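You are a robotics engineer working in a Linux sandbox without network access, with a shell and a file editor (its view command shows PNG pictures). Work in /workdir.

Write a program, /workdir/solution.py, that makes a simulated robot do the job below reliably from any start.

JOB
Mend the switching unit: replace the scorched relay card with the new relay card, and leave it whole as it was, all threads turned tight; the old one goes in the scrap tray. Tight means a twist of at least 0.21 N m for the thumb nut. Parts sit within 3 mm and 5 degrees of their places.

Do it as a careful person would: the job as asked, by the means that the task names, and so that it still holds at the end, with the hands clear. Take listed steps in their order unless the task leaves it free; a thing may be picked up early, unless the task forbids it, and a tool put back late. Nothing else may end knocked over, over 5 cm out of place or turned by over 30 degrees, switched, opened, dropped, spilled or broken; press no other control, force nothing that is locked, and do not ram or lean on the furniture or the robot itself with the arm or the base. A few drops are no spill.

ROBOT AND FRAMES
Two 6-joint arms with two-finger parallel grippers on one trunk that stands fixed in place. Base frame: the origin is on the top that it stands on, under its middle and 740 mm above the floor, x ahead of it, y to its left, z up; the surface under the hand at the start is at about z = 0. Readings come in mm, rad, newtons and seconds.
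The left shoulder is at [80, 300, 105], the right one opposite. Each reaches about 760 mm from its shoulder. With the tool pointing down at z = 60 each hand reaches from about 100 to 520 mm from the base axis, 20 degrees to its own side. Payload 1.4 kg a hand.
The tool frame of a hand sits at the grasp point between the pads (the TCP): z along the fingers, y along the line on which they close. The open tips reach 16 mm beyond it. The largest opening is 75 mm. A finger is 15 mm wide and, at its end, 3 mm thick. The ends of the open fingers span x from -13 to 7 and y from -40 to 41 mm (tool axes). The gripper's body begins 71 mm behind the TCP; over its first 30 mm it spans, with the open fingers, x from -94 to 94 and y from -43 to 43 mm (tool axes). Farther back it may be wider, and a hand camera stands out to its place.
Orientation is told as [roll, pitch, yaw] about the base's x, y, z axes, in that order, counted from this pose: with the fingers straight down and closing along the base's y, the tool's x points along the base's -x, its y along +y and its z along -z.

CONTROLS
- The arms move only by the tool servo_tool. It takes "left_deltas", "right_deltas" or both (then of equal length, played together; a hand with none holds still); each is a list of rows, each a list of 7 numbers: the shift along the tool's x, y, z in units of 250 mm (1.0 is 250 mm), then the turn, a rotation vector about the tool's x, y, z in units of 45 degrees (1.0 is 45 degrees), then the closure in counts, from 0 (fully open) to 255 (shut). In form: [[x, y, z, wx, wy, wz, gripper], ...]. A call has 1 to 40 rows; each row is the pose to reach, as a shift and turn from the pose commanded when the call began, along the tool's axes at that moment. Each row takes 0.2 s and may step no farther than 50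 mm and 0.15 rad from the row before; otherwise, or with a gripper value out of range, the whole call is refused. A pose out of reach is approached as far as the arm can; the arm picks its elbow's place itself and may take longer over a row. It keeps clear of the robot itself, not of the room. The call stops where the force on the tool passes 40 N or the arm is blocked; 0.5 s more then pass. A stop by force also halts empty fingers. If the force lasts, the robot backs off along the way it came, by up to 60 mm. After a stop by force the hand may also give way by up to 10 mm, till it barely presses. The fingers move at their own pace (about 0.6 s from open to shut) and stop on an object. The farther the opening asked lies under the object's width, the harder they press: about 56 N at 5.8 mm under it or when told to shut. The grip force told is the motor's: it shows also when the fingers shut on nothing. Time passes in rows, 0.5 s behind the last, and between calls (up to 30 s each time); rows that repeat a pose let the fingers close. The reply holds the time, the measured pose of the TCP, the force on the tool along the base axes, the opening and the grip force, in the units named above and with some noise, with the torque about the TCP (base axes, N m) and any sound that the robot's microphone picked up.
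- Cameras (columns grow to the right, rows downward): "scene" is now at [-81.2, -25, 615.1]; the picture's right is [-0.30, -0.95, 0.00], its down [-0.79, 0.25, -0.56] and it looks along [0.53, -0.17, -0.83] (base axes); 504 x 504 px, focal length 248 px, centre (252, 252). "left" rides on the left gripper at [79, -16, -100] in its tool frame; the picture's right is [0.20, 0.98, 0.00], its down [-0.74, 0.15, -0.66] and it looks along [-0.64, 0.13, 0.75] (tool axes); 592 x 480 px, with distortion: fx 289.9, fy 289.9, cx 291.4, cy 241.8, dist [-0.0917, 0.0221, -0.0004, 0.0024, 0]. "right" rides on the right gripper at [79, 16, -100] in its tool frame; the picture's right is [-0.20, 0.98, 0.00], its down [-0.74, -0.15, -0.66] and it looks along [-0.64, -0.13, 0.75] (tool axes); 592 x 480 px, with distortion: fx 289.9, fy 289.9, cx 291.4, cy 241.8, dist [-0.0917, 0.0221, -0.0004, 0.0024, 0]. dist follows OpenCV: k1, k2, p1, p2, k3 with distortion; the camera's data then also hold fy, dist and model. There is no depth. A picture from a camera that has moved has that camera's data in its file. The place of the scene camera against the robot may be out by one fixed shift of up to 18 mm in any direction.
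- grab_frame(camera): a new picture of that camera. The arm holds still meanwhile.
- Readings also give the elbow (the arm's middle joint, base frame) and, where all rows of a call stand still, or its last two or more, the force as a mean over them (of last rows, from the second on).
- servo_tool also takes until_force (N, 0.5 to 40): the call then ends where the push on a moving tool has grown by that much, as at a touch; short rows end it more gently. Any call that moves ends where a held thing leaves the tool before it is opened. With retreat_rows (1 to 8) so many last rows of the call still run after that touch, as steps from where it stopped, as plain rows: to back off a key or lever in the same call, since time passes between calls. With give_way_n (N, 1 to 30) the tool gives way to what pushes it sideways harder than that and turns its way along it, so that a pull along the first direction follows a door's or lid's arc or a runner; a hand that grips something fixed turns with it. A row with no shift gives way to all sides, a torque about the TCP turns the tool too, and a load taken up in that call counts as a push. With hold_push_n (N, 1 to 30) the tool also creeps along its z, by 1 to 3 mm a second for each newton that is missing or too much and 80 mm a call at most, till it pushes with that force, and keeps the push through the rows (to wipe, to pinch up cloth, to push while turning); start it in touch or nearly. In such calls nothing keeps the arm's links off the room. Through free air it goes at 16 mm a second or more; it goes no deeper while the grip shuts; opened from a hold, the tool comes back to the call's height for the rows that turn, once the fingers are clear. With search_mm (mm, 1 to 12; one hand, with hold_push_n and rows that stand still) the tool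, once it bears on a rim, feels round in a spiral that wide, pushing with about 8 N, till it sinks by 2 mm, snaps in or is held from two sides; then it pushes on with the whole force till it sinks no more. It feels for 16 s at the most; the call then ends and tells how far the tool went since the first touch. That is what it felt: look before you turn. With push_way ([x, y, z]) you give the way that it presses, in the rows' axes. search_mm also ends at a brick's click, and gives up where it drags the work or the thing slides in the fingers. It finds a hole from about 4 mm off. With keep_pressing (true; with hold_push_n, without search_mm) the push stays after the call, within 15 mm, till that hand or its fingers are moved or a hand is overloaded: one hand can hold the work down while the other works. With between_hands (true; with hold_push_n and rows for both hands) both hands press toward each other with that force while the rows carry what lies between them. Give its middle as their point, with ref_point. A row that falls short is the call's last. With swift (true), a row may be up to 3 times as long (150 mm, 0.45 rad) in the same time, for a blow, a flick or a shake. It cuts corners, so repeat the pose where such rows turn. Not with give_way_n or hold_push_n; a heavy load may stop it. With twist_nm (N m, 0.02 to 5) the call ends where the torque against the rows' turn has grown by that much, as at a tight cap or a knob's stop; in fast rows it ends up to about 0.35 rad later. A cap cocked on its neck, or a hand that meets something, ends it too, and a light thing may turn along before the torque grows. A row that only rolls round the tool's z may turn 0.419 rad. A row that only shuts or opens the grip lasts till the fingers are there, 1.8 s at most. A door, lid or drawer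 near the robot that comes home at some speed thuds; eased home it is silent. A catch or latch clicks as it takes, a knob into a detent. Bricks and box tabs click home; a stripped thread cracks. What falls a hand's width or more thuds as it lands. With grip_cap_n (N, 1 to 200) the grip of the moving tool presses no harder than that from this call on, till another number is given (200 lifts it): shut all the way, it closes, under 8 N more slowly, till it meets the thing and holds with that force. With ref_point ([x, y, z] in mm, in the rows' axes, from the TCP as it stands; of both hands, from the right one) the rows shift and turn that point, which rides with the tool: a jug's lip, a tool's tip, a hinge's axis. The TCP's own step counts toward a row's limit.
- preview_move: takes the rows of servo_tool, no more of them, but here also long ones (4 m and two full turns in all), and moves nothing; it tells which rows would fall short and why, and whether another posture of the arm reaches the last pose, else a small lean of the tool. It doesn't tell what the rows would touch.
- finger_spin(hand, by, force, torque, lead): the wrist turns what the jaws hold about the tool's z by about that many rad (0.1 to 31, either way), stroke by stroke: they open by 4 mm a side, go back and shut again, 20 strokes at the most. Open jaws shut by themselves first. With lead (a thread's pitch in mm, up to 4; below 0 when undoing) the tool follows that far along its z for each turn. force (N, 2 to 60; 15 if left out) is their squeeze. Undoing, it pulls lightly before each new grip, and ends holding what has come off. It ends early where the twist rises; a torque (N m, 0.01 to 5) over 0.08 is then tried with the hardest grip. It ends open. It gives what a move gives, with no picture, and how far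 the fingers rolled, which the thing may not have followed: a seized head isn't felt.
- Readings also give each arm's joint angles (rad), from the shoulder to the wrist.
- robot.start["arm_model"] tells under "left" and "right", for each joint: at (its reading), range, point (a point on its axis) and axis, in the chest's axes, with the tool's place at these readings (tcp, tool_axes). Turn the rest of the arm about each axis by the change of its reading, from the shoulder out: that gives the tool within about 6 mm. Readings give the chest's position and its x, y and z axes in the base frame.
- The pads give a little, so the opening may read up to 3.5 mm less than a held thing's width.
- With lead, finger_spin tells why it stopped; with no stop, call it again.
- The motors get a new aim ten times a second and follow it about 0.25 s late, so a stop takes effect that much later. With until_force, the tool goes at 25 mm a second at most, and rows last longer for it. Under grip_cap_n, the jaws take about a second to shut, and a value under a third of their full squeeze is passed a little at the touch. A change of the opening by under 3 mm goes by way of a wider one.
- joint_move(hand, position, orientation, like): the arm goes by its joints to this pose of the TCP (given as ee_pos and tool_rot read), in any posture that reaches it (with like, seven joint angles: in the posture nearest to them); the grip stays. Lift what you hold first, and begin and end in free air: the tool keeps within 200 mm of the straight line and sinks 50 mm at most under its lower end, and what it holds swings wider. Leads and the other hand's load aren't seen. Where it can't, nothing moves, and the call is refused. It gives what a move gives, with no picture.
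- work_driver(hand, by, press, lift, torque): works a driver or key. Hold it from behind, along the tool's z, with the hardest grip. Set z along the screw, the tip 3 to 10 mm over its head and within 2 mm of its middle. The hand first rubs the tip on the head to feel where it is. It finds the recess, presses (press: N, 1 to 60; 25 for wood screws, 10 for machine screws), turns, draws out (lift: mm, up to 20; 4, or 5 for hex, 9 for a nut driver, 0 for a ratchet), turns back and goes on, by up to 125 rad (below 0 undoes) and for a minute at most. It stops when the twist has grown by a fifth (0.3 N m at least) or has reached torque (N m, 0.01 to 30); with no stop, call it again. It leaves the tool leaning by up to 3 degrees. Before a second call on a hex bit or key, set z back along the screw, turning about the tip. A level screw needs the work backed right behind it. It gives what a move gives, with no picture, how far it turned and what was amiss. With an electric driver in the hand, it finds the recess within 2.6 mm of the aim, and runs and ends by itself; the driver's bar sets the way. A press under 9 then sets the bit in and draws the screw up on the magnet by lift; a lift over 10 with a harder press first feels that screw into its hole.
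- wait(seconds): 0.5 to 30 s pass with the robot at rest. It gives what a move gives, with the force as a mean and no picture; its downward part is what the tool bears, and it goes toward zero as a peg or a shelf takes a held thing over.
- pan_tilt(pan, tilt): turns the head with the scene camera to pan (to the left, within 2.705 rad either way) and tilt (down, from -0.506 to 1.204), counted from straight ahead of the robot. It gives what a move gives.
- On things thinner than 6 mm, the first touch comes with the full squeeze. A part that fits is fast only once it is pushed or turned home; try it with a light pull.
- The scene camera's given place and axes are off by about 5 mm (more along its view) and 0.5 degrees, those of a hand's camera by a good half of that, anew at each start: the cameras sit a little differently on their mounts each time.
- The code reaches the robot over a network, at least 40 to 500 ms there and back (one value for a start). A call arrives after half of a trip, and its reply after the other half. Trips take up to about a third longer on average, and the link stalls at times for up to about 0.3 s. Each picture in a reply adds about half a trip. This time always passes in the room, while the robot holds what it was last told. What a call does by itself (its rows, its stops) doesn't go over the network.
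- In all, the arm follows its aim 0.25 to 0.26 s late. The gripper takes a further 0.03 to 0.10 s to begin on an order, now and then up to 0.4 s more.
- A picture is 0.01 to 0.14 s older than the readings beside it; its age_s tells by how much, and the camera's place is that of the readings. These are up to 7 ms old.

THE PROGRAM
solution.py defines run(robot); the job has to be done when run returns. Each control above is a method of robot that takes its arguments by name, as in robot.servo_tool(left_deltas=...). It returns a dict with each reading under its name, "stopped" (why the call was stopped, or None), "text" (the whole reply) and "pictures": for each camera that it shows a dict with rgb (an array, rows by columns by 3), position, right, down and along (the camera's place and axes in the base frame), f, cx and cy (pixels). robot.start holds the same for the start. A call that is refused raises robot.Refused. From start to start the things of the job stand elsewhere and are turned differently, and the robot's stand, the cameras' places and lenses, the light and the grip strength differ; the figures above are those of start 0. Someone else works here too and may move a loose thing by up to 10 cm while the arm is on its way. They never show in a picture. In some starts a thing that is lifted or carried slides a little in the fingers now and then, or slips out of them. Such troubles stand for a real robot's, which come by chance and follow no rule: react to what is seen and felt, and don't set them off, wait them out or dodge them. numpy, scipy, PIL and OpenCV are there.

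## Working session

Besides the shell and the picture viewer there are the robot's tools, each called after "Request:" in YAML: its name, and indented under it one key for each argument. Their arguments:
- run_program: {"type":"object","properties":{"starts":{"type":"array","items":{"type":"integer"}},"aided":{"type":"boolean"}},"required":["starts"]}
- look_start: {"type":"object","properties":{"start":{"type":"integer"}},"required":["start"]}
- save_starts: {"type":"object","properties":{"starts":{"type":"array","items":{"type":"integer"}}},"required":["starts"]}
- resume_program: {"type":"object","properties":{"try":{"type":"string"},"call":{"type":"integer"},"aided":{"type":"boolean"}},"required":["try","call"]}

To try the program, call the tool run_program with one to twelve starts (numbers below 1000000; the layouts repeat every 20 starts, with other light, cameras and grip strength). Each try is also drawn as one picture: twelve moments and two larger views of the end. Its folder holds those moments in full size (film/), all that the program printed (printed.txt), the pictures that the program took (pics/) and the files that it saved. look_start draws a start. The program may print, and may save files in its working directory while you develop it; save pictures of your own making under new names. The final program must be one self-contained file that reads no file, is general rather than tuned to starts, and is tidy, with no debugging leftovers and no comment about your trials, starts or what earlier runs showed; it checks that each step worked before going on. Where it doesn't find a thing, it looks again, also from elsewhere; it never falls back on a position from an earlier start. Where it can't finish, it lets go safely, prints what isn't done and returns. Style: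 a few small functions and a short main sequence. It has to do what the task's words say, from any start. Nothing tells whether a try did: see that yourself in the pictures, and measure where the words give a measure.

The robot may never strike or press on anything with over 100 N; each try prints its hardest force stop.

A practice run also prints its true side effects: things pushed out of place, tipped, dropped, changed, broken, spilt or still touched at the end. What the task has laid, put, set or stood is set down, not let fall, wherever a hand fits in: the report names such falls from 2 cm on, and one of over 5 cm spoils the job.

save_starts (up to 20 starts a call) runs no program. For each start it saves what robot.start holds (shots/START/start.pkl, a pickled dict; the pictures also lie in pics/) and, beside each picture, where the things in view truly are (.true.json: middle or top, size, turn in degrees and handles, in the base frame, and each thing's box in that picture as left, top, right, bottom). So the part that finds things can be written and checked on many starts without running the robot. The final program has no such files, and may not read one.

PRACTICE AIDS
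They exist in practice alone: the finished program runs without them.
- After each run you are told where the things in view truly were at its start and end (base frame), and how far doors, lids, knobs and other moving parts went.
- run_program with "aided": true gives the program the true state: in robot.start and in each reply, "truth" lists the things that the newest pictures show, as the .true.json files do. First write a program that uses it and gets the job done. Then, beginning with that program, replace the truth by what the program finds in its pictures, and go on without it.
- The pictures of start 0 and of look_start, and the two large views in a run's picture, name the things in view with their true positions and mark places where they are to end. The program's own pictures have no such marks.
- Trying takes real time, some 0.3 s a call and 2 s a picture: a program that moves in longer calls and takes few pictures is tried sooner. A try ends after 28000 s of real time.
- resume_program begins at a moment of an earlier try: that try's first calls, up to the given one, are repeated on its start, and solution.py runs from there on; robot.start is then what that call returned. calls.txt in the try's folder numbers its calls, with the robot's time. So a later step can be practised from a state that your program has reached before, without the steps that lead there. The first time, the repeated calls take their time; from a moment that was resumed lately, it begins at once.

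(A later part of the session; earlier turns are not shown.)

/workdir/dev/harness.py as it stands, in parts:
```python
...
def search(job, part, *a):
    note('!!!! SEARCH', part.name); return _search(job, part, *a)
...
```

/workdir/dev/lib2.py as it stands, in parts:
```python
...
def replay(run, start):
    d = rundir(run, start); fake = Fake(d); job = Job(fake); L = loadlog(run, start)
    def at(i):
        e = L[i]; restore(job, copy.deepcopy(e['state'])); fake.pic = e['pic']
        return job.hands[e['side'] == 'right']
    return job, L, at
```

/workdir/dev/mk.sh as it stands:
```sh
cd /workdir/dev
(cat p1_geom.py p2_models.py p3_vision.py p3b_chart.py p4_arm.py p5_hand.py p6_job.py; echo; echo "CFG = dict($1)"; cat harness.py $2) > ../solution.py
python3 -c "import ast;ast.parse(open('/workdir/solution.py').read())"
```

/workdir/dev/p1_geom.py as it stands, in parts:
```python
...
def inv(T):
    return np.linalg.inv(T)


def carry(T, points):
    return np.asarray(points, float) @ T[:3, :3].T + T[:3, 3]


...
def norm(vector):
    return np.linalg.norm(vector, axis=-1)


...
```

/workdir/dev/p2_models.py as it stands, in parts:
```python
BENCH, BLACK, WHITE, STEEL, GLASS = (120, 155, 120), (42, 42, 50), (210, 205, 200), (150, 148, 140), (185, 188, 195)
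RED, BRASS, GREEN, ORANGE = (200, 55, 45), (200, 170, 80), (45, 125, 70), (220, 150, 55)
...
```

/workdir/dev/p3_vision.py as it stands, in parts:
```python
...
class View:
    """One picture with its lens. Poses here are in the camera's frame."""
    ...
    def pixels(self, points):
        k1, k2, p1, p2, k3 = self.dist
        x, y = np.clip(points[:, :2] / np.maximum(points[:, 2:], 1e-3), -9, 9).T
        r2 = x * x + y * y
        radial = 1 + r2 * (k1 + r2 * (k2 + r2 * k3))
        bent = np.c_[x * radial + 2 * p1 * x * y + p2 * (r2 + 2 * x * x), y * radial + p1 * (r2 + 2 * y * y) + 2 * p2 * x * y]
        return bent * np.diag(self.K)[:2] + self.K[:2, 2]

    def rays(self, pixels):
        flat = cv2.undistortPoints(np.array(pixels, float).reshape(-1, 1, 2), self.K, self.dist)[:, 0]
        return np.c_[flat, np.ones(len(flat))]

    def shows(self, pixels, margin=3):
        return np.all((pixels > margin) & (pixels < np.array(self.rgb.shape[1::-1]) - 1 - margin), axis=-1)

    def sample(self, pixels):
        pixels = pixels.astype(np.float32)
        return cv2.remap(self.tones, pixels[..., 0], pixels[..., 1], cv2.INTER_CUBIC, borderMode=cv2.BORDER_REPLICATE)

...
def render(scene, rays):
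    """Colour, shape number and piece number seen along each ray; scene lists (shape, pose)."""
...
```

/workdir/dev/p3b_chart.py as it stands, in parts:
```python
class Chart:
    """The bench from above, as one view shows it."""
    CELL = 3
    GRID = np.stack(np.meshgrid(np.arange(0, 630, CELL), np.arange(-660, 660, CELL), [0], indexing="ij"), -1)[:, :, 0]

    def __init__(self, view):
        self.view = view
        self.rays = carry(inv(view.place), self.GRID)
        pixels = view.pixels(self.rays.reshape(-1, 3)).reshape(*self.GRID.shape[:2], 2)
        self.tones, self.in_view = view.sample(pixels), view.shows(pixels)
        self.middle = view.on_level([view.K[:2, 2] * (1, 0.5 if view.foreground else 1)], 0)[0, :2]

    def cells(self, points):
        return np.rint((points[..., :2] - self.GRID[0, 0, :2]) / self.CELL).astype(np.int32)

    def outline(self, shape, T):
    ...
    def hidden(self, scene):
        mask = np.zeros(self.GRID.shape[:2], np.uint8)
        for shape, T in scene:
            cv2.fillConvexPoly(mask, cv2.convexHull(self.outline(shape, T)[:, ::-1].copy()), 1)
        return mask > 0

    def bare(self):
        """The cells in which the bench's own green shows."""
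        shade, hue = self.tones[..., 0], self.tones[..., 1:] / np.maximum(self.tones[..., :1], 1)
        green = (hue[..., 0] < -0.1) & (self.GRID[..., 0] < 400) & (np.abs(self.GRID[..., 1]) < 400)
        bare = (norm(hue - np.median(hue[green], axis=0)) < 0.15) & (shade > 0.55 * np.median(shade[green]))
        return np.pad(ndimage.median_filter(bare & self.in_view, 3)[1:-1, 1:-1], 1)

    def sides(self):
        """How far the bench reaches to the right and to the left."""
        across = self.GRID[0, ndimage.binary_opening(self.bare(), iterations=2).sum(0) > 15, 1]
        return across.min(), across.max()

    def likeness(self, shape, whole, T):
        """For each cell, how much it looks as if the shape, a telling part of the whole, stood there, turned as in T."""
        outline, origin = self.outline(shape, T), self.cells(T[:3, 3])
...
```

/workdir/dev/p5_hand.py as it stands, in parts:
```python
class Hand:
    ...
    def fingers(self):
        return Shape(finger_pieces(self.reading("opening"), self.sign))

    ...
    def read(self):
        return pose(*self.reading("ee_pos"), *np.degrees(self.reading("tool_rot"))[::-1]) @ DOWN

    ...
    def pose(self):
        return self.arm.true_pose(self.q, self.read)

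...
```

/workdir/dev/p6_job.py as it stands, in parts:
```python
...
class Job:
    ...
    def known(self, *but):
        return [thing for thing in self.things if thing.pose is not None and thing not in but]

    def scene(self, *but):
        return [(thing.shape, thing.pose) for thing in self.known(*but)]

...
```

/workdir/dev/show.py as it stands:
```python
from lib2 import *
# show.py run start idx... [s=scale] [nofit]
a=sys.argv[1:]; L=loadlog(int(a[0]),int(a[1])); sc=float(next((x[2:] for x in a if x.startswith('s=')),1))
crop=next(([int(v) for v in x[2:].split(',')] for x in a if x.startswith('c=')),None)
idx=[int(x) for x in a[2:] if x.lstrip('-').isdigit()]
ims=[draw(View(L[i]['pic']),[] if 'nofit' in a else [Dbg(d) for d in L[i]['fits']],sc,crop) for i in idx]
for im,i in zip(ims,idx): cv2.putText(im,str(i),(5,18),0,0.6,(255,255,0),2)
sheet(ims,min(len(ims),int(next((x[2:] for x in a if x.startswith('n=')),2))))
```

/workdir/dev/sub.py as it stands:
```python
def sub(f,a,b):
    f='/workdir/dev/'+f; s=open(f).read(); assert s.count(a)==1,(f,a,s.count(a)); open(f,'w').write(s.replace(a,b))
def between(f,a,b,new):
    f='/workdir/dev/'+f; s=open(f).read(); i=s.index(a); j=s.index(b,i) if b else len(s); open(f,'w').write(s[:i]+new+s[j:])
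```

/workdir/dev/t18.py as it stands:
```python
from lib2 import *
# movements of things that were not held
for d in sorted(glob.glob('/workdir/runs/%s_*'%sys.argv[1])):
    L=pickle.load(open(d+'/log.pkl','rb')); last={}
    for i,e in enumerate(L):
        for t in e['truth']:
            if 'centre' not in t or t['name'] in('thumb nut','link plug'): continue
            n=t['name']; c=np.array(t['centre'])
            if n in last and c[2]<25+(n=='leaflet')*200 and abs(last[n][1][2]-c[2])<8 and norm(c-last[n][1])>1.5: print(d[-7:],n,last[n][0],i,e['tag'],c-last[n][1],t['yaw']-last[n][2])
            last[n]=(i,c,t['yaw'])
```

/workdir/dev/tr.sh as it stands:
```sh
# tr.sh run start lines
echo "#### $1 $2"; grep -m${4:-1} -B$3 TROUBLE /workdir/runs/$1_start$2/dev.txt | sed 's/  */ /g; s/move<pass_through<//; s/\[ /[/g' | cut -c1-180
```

```bash
cd /workdir/dev; f() { sed 's/  */ /g; s/move<pass_through<//; s/\[ /[/g' | cut -c1-230; }; awk '/==== step 10/{p=1} p' /workdir/runs/019_start100/dev.txt | head -52 | f; grep -m3 "plan left link" /workdir/runs/019_start100/dev.txt | f
```

```text
==== step 10 put_in left link plug call 299 real 442 cpu 56
300 t518 L travel 17 [196.1 83.2 118.2 0.8 0.1 -89.7] F [2.5, -4.0, 2.2] Mz 0.01 op 75.0 
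301 t519 L go 3 [195.5 83.6 79.5 0.6 0.2 -90.5] F [-1.5, 2.0, 0.8] Mz 0.08 op 75.0 
302 PIC 60 left look<close_look<pick<put_in
 unit q0.84 n256 innov [0.3 0.4 -0.3 0.1 -0. 0.1]
 left link plug q0.01 n3 [-54.6 172.7 0.5 0.5 -0.4 -0.4] d [1.8 -3.4 0.9 0.4 0.2 0. ] err [-57.7 12.6 0.5] true yaw 0.0 tilt 0
!!!! SEARCH left link plug
303 t523 L rest 16 [289.8 272.9 169.7 -0.1 -0.2 -7.3] F [-3.3, 0.5, -2.2] Mz -0.04 op 75.0 
304 PIC 61 scene survey<charts<search<search
 unit q0.98 n696 innov [0.1 0.5 -0.2 0. -0. -0. ]
305 t529 R travel 11 [95.6 -551.3 119.3 0.3 11.9 -99.8] F [0.5, 1.6, 0.7] Mz 0.02 op 74.9 
306 t530 R go 3 [93.9 -555.8 79.4 0.2 14. -100.2] F [0.8, -0.9, 1.4] Mz -0.01 op 74.9 
307 PIC 62 right look<close_look<search<search
 unit q0.00 n0 innov [0. 0. 0. 0. -0. -0.]
 left link plug q0.00 n0 [-158.1 -458.7 -0. 0. -0. -10.1] d [0. -0. 0. 0. 0. 0.] err [-115.1 -262.7 0. ] true yaw 0.0 tilt 0
308 t536 R travel 24 [198.5 -283.6 119.3 0.5 -0. 29.9] F [1.2, -1.7, -1.7] Mz 0.08 op 74.9 
309 t537 R go 3 [199.4 -282.2 77.6 -0.1 -0.3 30. ] F [1.4, -2.4, 3.0] Mz 0.07 op 74.9 
310 PIC 63 right look<close_look<search<search
 unit q0.95 n308 innov [-0.1 0.1 -0.1 0.1 0.1 0. ]
 left link plug q0.18 n22 [-52.8 -190.2 0.3 0.1 -1.7 -61.6] d [2.6 -1.2 0.3 -1.4 -0.9 -1.4] err [-10.1 6.1 0.3] true yaw 0.0 tilt 0
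311 t542 R rest 15 [217.7 -467.4 169.7 -0.3 -1.9 -45.8] F [-0.2, 0.9, 0.5] Mz -0.04 op 74.9 
312 t546 L charts 18 [300.4 172.5 147.5 -0.3 -0.2 -97.7] F [-1.5, 2.3, -2.9] Mz 0.05 op 75.0 
313 PIC 64 left look<charts<search<search
 unit q0.83 n443 innov [0.8 -0.3 0.1 -0.4 -0. 0.1]
314 t552 L rest 17 [289.1 273.3 169.1 -0. 0.2 -7. ] F [-1.2, -0.4, -2.5] Mz -0.04 op 75.0 
315 t559 R travel 31 [144.7 160.9 123.6 -0.2 -26.2 139.2] F [1.0, 3.3, 1.4] Mz -0.03 op 74.9 
316 t560 R go 4 [137.9 162.2 74.1 0.3 -25.9 139.8] F [5.0, 10.2, 2.6] Mz 0.07 op 74.9 
317 t561 R go 1 [136.4 161.3 75.9 0.5 -25.9 140. ] F [2.7, 8.5, 0.2] Mz -0.06 op 74.9 
318 PIC 65 right look<close_look<search<search
 unit q0.00 n0 innov [0. 0. 0. -0. -0. -0.]
 left link plug q0.00 n4 [-120. 257.9 -0.2 0. 0.1 49.7] d [0.3 -0.3 -0.2 -0.1 0.1 -0.1] err [-123. 98. -0.1] true yaw 0.0 tilt 0
319 t568 R rest 31 [219.9 -466.9 170.1 0.6 -1.5 -45.5] F [1.3, 0.7, 0.5] Mz 0.05 op 74.9 
320 t573 L travel 19 [13.1 102.8 115.5 0.2 -24.6 -108.7] F [-0.9, -4.7, 0.3] Mz 0.07 op 75.0 
321 t574 L go 3 [11.2 104.5 99.1 0.2 -24.2 -109.7] F [-1.9, -2.9, 0.2] Mz 0.01 op 75.0 stopped in row 3 (left hand): the arm was blocked (forearm on something outside); the commanded pose is now the measured one
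!!!! TROUBLE the left hand was held up on its way
==== step 10 put_in left link plug call 321 real 481 cpu 63
322 t575 L travel 2 [11.2 103.6 113.1 0.5 -24.6 -110.2] F [-2.4, -6.6, 1.9] Mz 0.03 op 75.0 
323 t576 L go 3 [10.1 102.5 109.7 0.3 -24.7 -110.3] F [1.5, 1.8, -4.4] Mz -0.08 op 75.0 stopped in row 2 (left hand): the arm was blocked (forearm on something outside); the commanded pose is now the measured one
!!!! TROUBLE the left hand was held up on its way
324 t581 L rest 19 [288.9 276.1 170.9 -0.4 -0.3 -6.9] F [0.6, -1.2, 0.6] Mz 0.04 op 75.0 
==== step 10 put_in left link plug call 324 real 485 cpu 63
325 t587 R travel 31 [60.1 -49.2 128.6 -2.9 -19.9 41.4] F [0.9, -4.8, -4.2] Mz -0.06 op 74.9 right hand out of reach, approached as far as the arm can: row 25 (row 25: the arm would meet the robot's body; short by 15.0 mm and 0.05
!!!! TROUBLE the right hand was held up on its way
==== step 10 put_in left link plug call 325 real 487 cpu 63
326 t588 R travel 7 [59.6 -49. 128.6 -2.9 -20. 41.4] F [-0.2, -1.5, -1.7] Mz -0.03 op 74.9 right hand out of reach, approached as far as the arm can: row 2 (row 2: the arm would meet the robot's body; short by 25.0 mm and 0.087 ra
!!!! TROUBLE the right hand was held up on its way
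327 t589 R rest 31 [59.6 -48.9 128.6 -2.9 -20. 41.4] F [0.9, -1.8, -0.9] Mz -0.03 op 74.9 right hand out of reach, approached as far as the arm can: row 1 (row 1: the arm would meet the robot's body; short by 10.0 mm and 0.0 rad)
==== step 10 put_in left link plug call 327 real 490 cpu 64
328 t590 R rest 31 [59.6 -48.9 128.6 -2.9 -20. 41.5] F [0.5, -1.1, -0.5] Mz -0.03 op 74.9 right hand out of reach, approached as far as the arm can: row 1 (row 1: the arm would meet the robot's body; short by 10.0 mm and 0.0 rad)
!!!! TROUBLE the right hand was held up on its way
329 t591 R rest 31 [59.3 -48.6 128.6 -2.8 -20. 41.5] F [0.3, 0.8, 1.0] Mz 0.01 op 74.9 right hand out of reach, approached as far as the arm can: row 1 (row 1: the arm would meet the robot's body; short by 9.0 mm and 0.0 rad)
330 t592 R rest 31 [59.3 -48.6 128.6 -2.8 -20. 41.5] F [-0.3, 0.1, 0.2] Mz 0.01 op 74.9 right hand out of reach, approached as far as the arm can: row 1 (row 1: the arm would meet the robot's body; short by 11.0 mm and 0.0 rad)
 plan left link plug 3.7 right [-0. -3.6 28.8 0. -14. 90. ] [198. 84. 0. 0. 0. 0.1]
```

```bash
cd /workdir/dev; f() { sed 's/  */ /g; s/move<pass_through<//; s/\[ /[/g' | cut -c1-200; }; for s in 101 111; do grep -B1 "scrap tray q" /workdir/runs/019_start$s/dev.txt | grep "scrap tray q\|PIC" | head -9 | f; done; sh tr.sh 019 104 5; python3 t18.py 019 | cut -c1-200
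```

```text
 scrap tray q0.80 n277 [-137.1 -219.3 -0. -0. 0. -8.2] d [-1.8 0.4 -0. 0. 0. 1.4] err [0.9 -2.3 -0. ] true yaw -8.0 tilt 0
 scrap tray q0.80 n276 [-136.9 -219.3 -0. -0. 0. -8.2] d [-1.7 0.3 -0. 0. 0. 1.4] err [1.1 -2.3 -0. ] true yaw -8.0 tilt 0
 scrap tray q0.62 n117 [-137.1 -220. 5.4 -0. 0. -7.6] d [-0.2 -0.7 5.4 -0. 0. 0.6] err [0.9 -3. 5.4] true yaw -8.0 tilt 0
 scrap tray q0.69 n125 [-138. -221. 5.8 -0. 0. -7.4] d [-1. -1. 0.4 -0. 0. 0.2] err [-0. -4. 5.8] true yaw -8.0 tilt 0
 scrap tray q0.07 n164 [-139.6 -223.8 5.4 -0. 0. -7.8] d [-1.6 -2.8 -0.4 -0. 0. -0.4] err [-1.6 -6.8 5.4] true yaw -8.0 tilt 0
 scrap tray q0.87 n293 [74. -298.2 -0. 0. -0. 18.7] d [-1.6 -0.5 -0. 0. 0. -1.8] err [3. -6.2 -0. ] true yaw 19.0 tilt 0
 scrap tray q0.86 n291 [73.5 -297.5 -0. 0. -0. 18.7] d [-2.1 0.2 -0. 0. 0. -1.7] err [2.5 -5.5 -0. ] true yaw 19.0 tilt 0
 scrap tray q0.04 n134 [74.6 -296.2 -4.7 -0. -0. 18.5] d [1.1 1.3 -4.7 -0. -0. -0.2] err [3.6 -4.2 -4.7] true yaw 19.0 tilt 0
 scrap tray q0.86 n290 [73.4 -297.2 -0. 0. -0. 18.7] d [-2.2 0.5 -0. 0. 0. -1.8] err [2.4 -5.2 -0. ] true yaw 19.0 tilt 0
 scrap tray q0.91 n144 [72.3 -290. -4.9 -0. -0. 18.3] d [-1. 7.2 -4.9 -0. -0. -0.4] err [1.3 2. -4.9] true yaw 19.0 tilt 0
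 scrap tray q0.91 n170 [72.6 -289.2 -4.7 -0. -0. 18.5] d [0.3 0.8 0.2 -0. -0. 0.2] err [1.6 2.8 -4.7] true yaw 19.0 tilt 0
 scrap tray q0.91 n162 [71.8 -288.4 -4.1 -0. 0. 18.6] d [-0.8 0.8 0.7 -0. 0. 0.1] err [0.8 3.6 -4.1] true yaw 19.0 tilt 0
#### 019 104
 unit q0.86 n243 innov [-0.3 0.1 -0.1 0. 0.1 0. ]
 right link plug q0.83 n122 [-109.4 -88.8 -1.2 -0.1 -1.6 59.9] d [-0.1 0.4 -0.2 0.4 -0.1 -0.3] err [0.4 0.9 -1.1] true yaw 60.0 tilt 0
315 t541 R go 3 [137.6 -180.8 35.9 -1.6 0. 150. ] F [-2.4, -1.0, 1.5] Mz -0.08 op 41.1 right hand out of reach, approached as far as the arm can: row 2 (row 2: the arm would meet t
316 t542 R go 2 [138.1 -181.2 35.9 -1.5 0.1 149.9] F [-0.3, -0.4, 0.2] Mz -0.04 op 41.1 right hand out of reach, approached as far as the arm can: row 1 (row 1: the arm would meet 
317 t542 R go 2 [138.1 -181.2 35.9 -1.5 0.1 149.9] F [-0.8, 0.8, 1.3] Mz -0.01 op 41.1 right hand out of reach, approached as far as the arm can: row 1 (row 1: the arm would meet t
!!!! TROUBLE the right hand did not get to its place
tart106 clear guard 74 75 look<take_hold<pick<put_in [3. 0. 0.] -1.0
tart111 leaflet 22 23 look<hover<lay_aside [9. 3. 0.] -3.0
```

```bash
cd /workdir/dev; cat > t23.py <<'E'
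from lib2 import *
job,L,at=replay(19,100)
print([h.arm.foot for h in job.hands])
a=cv2.resize(L[61]['pic']['rgb'][170:330,130:370],None,fx=3,fy=3,interpolation=cv2.INTER_CUBIC)
ims=[L[60]['pic']['rgb'],L[64]['pic']['rgb'],a]
cv2.imwrite('/workdir/pics/a.png',np.hstack(ims)[...,::-1])
E
python3 t23.py; f() { sed 's/  */ /g; s/move<pass_through<//; s/\[ /[/g' | cut -c1-200; }; grep "leaflet q" /workdir/runs/019_start111/dev.txt | f; awk '/plan guard/{p=1} p' /workdir/runs/019_start111/dev.txt | head -20 | grep -v "unit q\|PIC" | f
```

```text
[array([ 60.1, 300. ]), array([  60.1, -300. ])]
 leaflet q0.79 n578 [147.6 40.6 0. -0. -0. 14.1] d [-3.1 1.6 0. -0. -0. -0.4] err [-90.4 -22.4 -0.5] true yaw 15.0 tilt 0
 plan guard 67.6 left [-0. 48.6 17.3 0. -14. -90. ] [294. 288. 0. 0. 0. 59.5]
167 t354 L go 3 [226.5 -51.4 95.9 -0.2 -13.8 -90.8] F [-3.2, 5.7, -2.7] Mz 0.03 op 74.8 
168 t355 L go 1 [226.2 -49.7 89.1 -0.3 -13.8 -90.5] F [0.6, -2.0, 0.4] Mz 0.0 op 74.8 
169 t356 L go 1 [227.7 -49.5 92.7 -0.4 -14.3 -90.2] F [3.5, -7.9, 1.7] Mz 0.03 op 74.8 
 guard q0.95 n267 [0. -0.6 63.2 -0.1 0.2 -0.1] d [-0.1 0. -0.1 -0. 0.1 -0. ] err [0.1 -0.5 -0.8] true yaw 0.0 tilt 0
171 t358 L go 2 [228.2 -48.9 81.9 -0.2 -14.1 -90.2] F [2.3, -3.9, 1.9] Mz 0.03 op 74.8 
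172 t358 L go 1 [227.9 -50. 80.8 -0.2 -14.2 -90.5] F [0.5, -1.9, 0.7] Mz 0.02 op 74.8 
173 t360 L jaws<take_hold<pick 1 [227.3 -48.9 80.9 -0.2 -14.2 -90.7] F [-1.2, 0.9, -0.5] Mz 0.01 op 54.9 
 guard q0.70 n209 [-0.9 -0.3 62.8 -0.1 0.3 -0.7] d [-0.9 0.3 -0.4 0. 0.1 -0.6] err [-0.8 -1.3 -1.2] true yaw -1.0 tilt 0
175 t363 L go 7 [228.2 -47.4 112.4 -0.3 -13.7 -90.6] F [-1.0, 2.6, -3.4] Mz 0.0 op 54.9 
176 t366 L travel 14 [251.1 311.4 120.6 -0.3 -14.6 -30. ] F [2.7, -1.7, 1.1] Mz 0.12 op 54.9 
177 t368 L go 5 [250.9 312. 55.8 -0.5 -14.2 -29.8] F [-1.5, 0.1, -0.4] Mz 0.06 op 54.9 
 guard q0.92 n221 [63.2 385. 37.9 -0.2 0.7 60.1] d [0.1 -0.1 0.2 -0.2 -0.1 -0.1] err [-1.8 -0.9 0.9] true yaw 60.0 tilt 1
179 t370 L go 4 [251.8 312.8 23.4 0.3 -13.9 -30.2] F [-0.7, 0.8, 0.9] Mz -0.06 op 54.9 
```

View /workdir/pics/a.png

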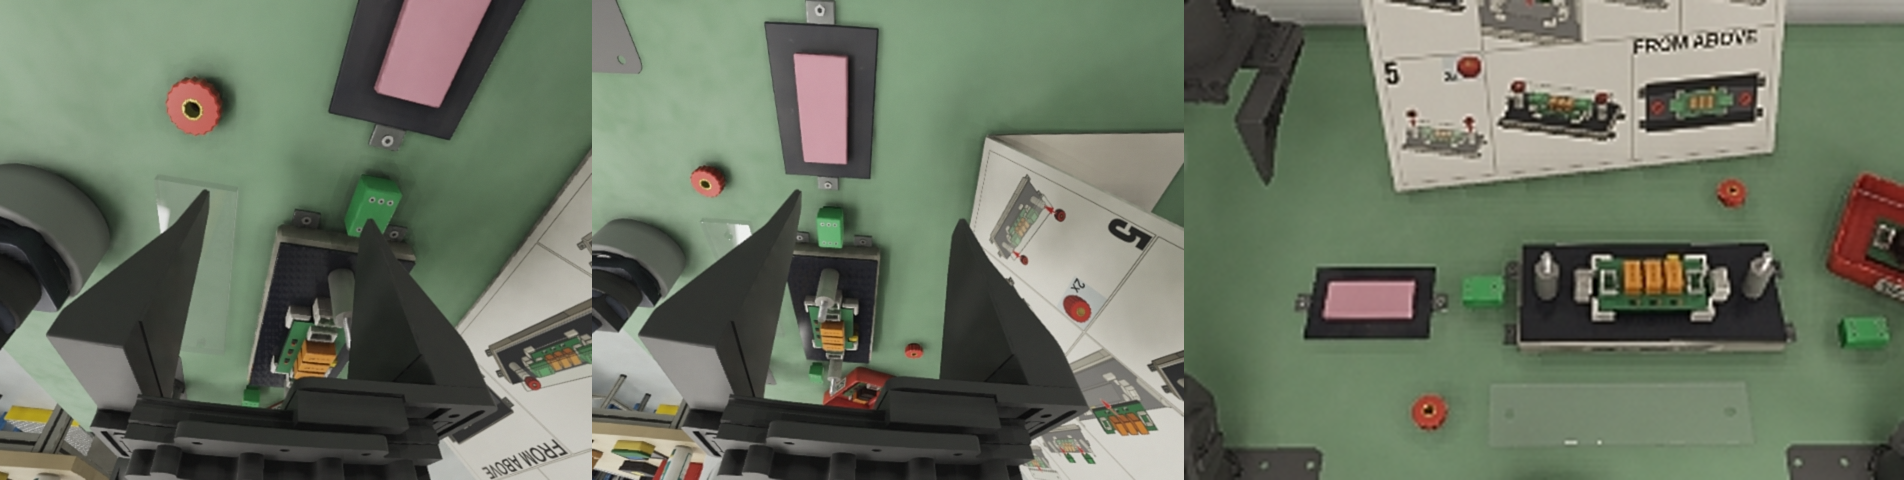

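```bash
cd /workdir/dev; cat > t24.py <<'E'
from lib2 import *
import collections
S=collections.defaultdict(list)
for d in sorted(glob.glob('/workdir/runs/01[79]_*')):
    run,s=int(d.split('/')[-1][:3]),int(d.split('start')[1]); job,L,at=replay(run,s)
    for i,e in enumerate(L):
        if not (e['side']=='scene' and 'find' in e['tag'] and i>10 or 'close_look' in e['tag']): continue
        h=at(i); v=View(e['pic'])
        if e['side']!='scene': v.place=h.pose@h.mount; v.foreground=[(h.fingers(),inv(h.mount))]
        sc=[(t.shape,inv(v.place)@t.pose) for t in job.known()]+v.foreground
        c=Chart(v); b=c.tones[c.bare()]; bh=np.median(b[:,1:]/b[:,:1],0); bs=np.median(b[:,0]); k='scene' if e['side']=='scene' else 'hand'
        S[k,'bench'].append(np.r_[bh,bs])
        for n,t in enumerate(job.known()):
            if t in (job.unit,job.leaflet): continue
            p=v.pixels(carry(inv(v.place)@t.pose,t.shape.corners))
            if not v.shows(p).all(): continue
            px=np.random.rand(500,2)*np.ptp(p,axis=0)+p.min(0); col,own,_=render(sc,v.rays(px))
            m=own==n
            if t is job.guard: m=(own==-1)&(col[:,0]!=BENCH[0])
            if 'card' in t.name: m&=col[:,0]==ORANGE[0]
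            if m.sum()>15:
                q=v.sample(px[m][None])[0]; S[k,t.name.split()[-1]].append(np.r_[np.median(q[:,1:]/q[:,:1],0)-bh,np.median(q[:,0])/bs])
for k in sorted(S): print(k,len(S[k]),*np.percentile(S[k],[3,50,97],axis=0).T)
E
python3 t24.py 2>&1 | grep -v Warn; python3 - <<'E'
import re,glob,numpy as np
# slides in the fingers: large corrections in fits of a held part
for f in sorted(glob.glob('/workdir/runs/01[79]_*/dev.txt')):
    L=open(f).read().splitlines()
    for a,b in zip(L,L[1:]):
        if 'PIC' in a and re.search('hover|line_up',a):
            m=re.search(r' d \[(.*?)\]',b)
            if m:
                d=np.array(m.group(1).split(),float)
                if np.abs(d).max()>3.5: print(f[14:26],a[:30],b.split('[')[0].strip(),d)
E
```

```text
('hand', 'bench') 266 [-0.35 -0.27 -0.2 ] [0.01 0.09 0.19] [ 74.65  97.96 117.93]
('hand', 'card') 207 [0.76 0.92 1.11] [0.59 0.75 0.86] [0.52 0.81 1.09]
('hand', 'guard') 71 [0.03 0.08 0.15] [-0.06 -0.03 -0.02] [0.93 1.03 1.19]
('hand', 'nut') 232 [0.73 1.43 1.77] [0.19 0.5  0.6 ] [0.49 0.79 1.14]
('hand', 'plug') 299 [-0.78 -0.63  0.07] [-0.04  0.1   0.16] [0.51 0.82 1.1 ]
('hand', 'tray') 85 [0.83 1.51 1.74] [0.27 0.53 0.6 ] [0.37 0.54 0.87]
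('scene', 'bench') 30 [-0.38 -0.3  -0.25] [0.01 0.12 0.18] [69.53 85.62 96.14]
('scene', 'card') 60 [0.81 0.93 1.02] [0.61 0.68 0.76] [0.85 1.02 1.1 ]
('scene', 'guard') 30 [0.08 0.1  0.13] [-0.05 -0.04 -0.04] [1.01 1.1  1.17]
('scene', 'nut') 60 [1.17 1.31 1.41] [0.46 0.5  0.54] [0.82 0.88 0.95]
('scene', 'plug') 60 [-0.61 -0.5  -0.41] [0.05 0.07 0.1 ] [0.84 0.98 1.04]
('scene', 'tray') 30 [1.68 1.86 1.93] [0.52 0.6  0.62] [0.65 0.74 0.85]
017_start26/ 243 PIC 42 right look<hover<sc scorched relay card q0.90 n306 [ 0.4  0.6 -3.7  0.9 -0.2 -0.3]
017_start31/ 178 PIC 23 left look<hover<lay guard q0.83 n203 [ 0.1 -0.3 -5.1  1.8  3.4 -0.3]
017_start31/ 245 PIC 42 right look<hover<sc scorched relay card q0.92 n325 [ 0.3 -1.3 -5.7 -4.1 -1.4  0.2]
```

```bash
cd /workdir/dev; cp p6_job.py old_p6b.txt; python3 - <<'E'
from sub import *
sub('p3b_chart.py','''else 1)], 0)[0, :2]
''','''else 1)], 0)[0, :2]
        shade, hue = self.tones[..., 0], self.tones[..., 1:] / np.maximum(self.tones[..., :1], 1)
        green = (hue[..., 0] < -0.1) & (self.GRID[..., 0] < 400) & (np.abs(self.GRID[..., 1]) < 400)
        self.tint, self.light = hue - np.median(hue[green], axis=0), self.in_view * shade / np.median(shade[green])
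''')
sub('p3b_chart.py','"""The bench from above, as one view shows it."""','"""The bench from above, as one view shows it. Tint and light are counted against the bench\'s own green."""')
between('p3b_chart.py','    def bare(self):','    def sides(','''    def bare(self):
        return np.pad(ndimage.median_filter((norm(self.tint) < 0.15) & (self.light > 0.55), 3)[1:-1, 1:-1], 1)

    def tinted(self, tint):
        along, across = np.moveaxis(self.tint @ np.array([tint, (-tint[1], tint[0])]).T / norm(tint) ** 2, -1, 0)
        return (along > 0.5) & (np.abs(across) < 0.12 * (along + 1 / norm(tint))) & (self.light > 0.2)

    def patches(self, tint, scene):
        """The middles of the patches of this tint that lie outside the scene's shapes."""
        cells = self.tinted(tint) & ~ndimage.binary_dilation(self.hidden(scene), iterations=2)
        labels, count = ndimage.label(ndimage.uniform_filter(cells.astype(float), 7) > 0.35)
        return [self.GRID[labels == label + 1].mean(0) for label in range(count)]

''')
E
cat > t25.py <<'E'
from lib2 import *
def share(job, chart, thing, T):
    cells = chart.hidden([(thing.shape, T)]) & chart.in_view
    into=inv(chart.view.place)
    owner = render([(s, into @ P) for s, P in [(thing.shape, T)] + job.scene(thing)] + chart.view.foreground, chart.rays[cells])[1]
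    return np.sum(chart.tinted((1.5,0.53))[cells][owner == 0]) / (np.sum(owner == 0) + 1)
for d in sorted(glob.glob('/workdir/runs/01[79]_*')):
    run,s=int(d.split('/')[-1][:3]),int(d.split('start')[1]); job,L,at=replay(run,s); out='';T=None
    for tag in ('hover<scrap','set_down<scrap'):
        i=next(i for i,e in enumerate(L) if tag in e['tag']); e=L[i]; h=at(i); v=View(e['pic']); v.place=h.pose@h.mount; v.foreground=[(h.fingers(),inv(h.mount))]
        c=Chart(v); T=job.tray.pose if T is None else T
        out+=' | '+' '.join('%.2f'%share(job,c,job.tray,T@pose(x,y)) for x,y in ((0,0),(25,0),(-25,0),(0,28),(0,-28),(0,60),(0,-60)))
    print(s,out)
E
python3 t25.py; python3 show.py 19 111 $(grep -m1 "PIC.*hover<scrap" /workdir/runs/019_start111/dev.txt | cut -d' ' -f3) $(grep -m1 "PIC.*set_down<scrap" /workdir/runs/019_start111/dev.txt | cut -d' ' -f3) s=0.8
```

```text
12  | 0.94 0.61 0.60 0.83 0.90 0.62 0.90 | 0.96 0.72 0.70 0.84 0.94 0.62 0.89
20  | 0.98 0.62 0.67 0.85 0.96 0.64 0.95 | 0.97 0.71 0.73 0.82 0.95 0.60 0.90
23  | 0.93 0.57 0.65 0.84 0.91 0.69 0.90 | 0.97 0.72 0.71 0.87 0.95 0.73 0.90
25  | 0.90 0.53 0.68 0.83 0.86 0.70 0.85 | 0.92 0.65 0.76 0.83 0.89 0.65 0.84
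26  | 0.94 0.56 0.66 0.82 0.92 0.59 0.93 | 0.96 0.67 0.74 0.86 0.93 0.66 0.89
28  | 0.95 0.56 0.66 0.84 0.94 0.59 0.97 | 0.97 0.75 0.71 0.82 0.96 0.65 0.90
29  | 0.97 0.61 0.66 0.85 0.94 0.64 0.93 | 0.97 0.70 0.74 0.84 0.96 0.61 0.91
31  | 0.94 0.61 0.59 0.98 0.78 0.98 0.56 | 0.93 0.67 0.70 0.95 0.73 0.89 0.57
33  | 0.93 0.55 0.66 0.82 0.93 0.60 0.93 | 0.96 0.69 0.73 0.85 0.94 0.64 0.89
34  | 0.90 0.56 0.61 0.78 0.89 0.56 0.90 | 0.95 0.69 0.71 0.83 0.93 0.63 0.87
4  | 0.93 0.61 0.63 0.96 0.78 0.96 0.57 | 0.93 0.66 0.73 0.92 0.74 0.87 0.55
7  | 0.85 0.49 0.71 0.78 0.85 0.57 0.88 | 0.98 0.72 0.73 0.83 0.96 0.65 0.91
100  | 0.95 0.60 0.69 0.81 0.94 0.60 0.94 | 0.96 0.69 0.74 0.81 0.94 0.59 0.88
101  | 0.99 0.68 0.70 0.97 0.95 0.96 0.72 | 0.98 0.70 0.76 0.96 0.90 0.93 0.74
102  | 0.93 0.62 0.60 0.81 0.92 0.62 0.93 | 0.95 0.73 0.69 0.82 0.95 0.66 0.89
103  | 0.94 0.61 0.61 0.83 0.93 0.67 0.93 | 0.96 0.72 0.69 0.88 0.94 0.74 0.90
104  | 0.96 0.66 0.60 0.97 0.80 0.97 0.59 | 0.96 0.70 0.71 0.97 0.77 0.92 0.57
105  | 0.92 0.56 0.67 0.84 0.88 0.65 0.87 | 0.94 0.67 0.75 0.84 0.92 0.63 0.87
106  | 0.94 0.57 0.66 0.84 0.93 0.62 0.94 | 0.96 0.68 0.72 0.86 0.94 0.64 0.89
107  | 0.97 0.61 0.65 0.89 0.96 0.68 0.97 | 0.97 0.72 0.72 0.86 0.95 0.67 0.89
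108  | 0.94 0.59 0.62 0.88 0.94 0.64 0.96 | 0.97 0.74 0.71 0.84 0.96 0.68 0.89
109  | 0.95 0.59 0.65 0.84 0.92 0.62 0.92 | 0.96 0.69 0.74 0.83 0.95 0.60 0.90
110  | 0.93 0.57 0.65 0.83 0.92 0.63 0.92 | 0.96 0.72 0.70 0.84 0.94 0.67 0.89
111  | 0.89 0.60 0.55 0.93 0.74 0.93 0.53 | 0.88 0.65 0.64 0.92 0.68 0.86 0.50
```

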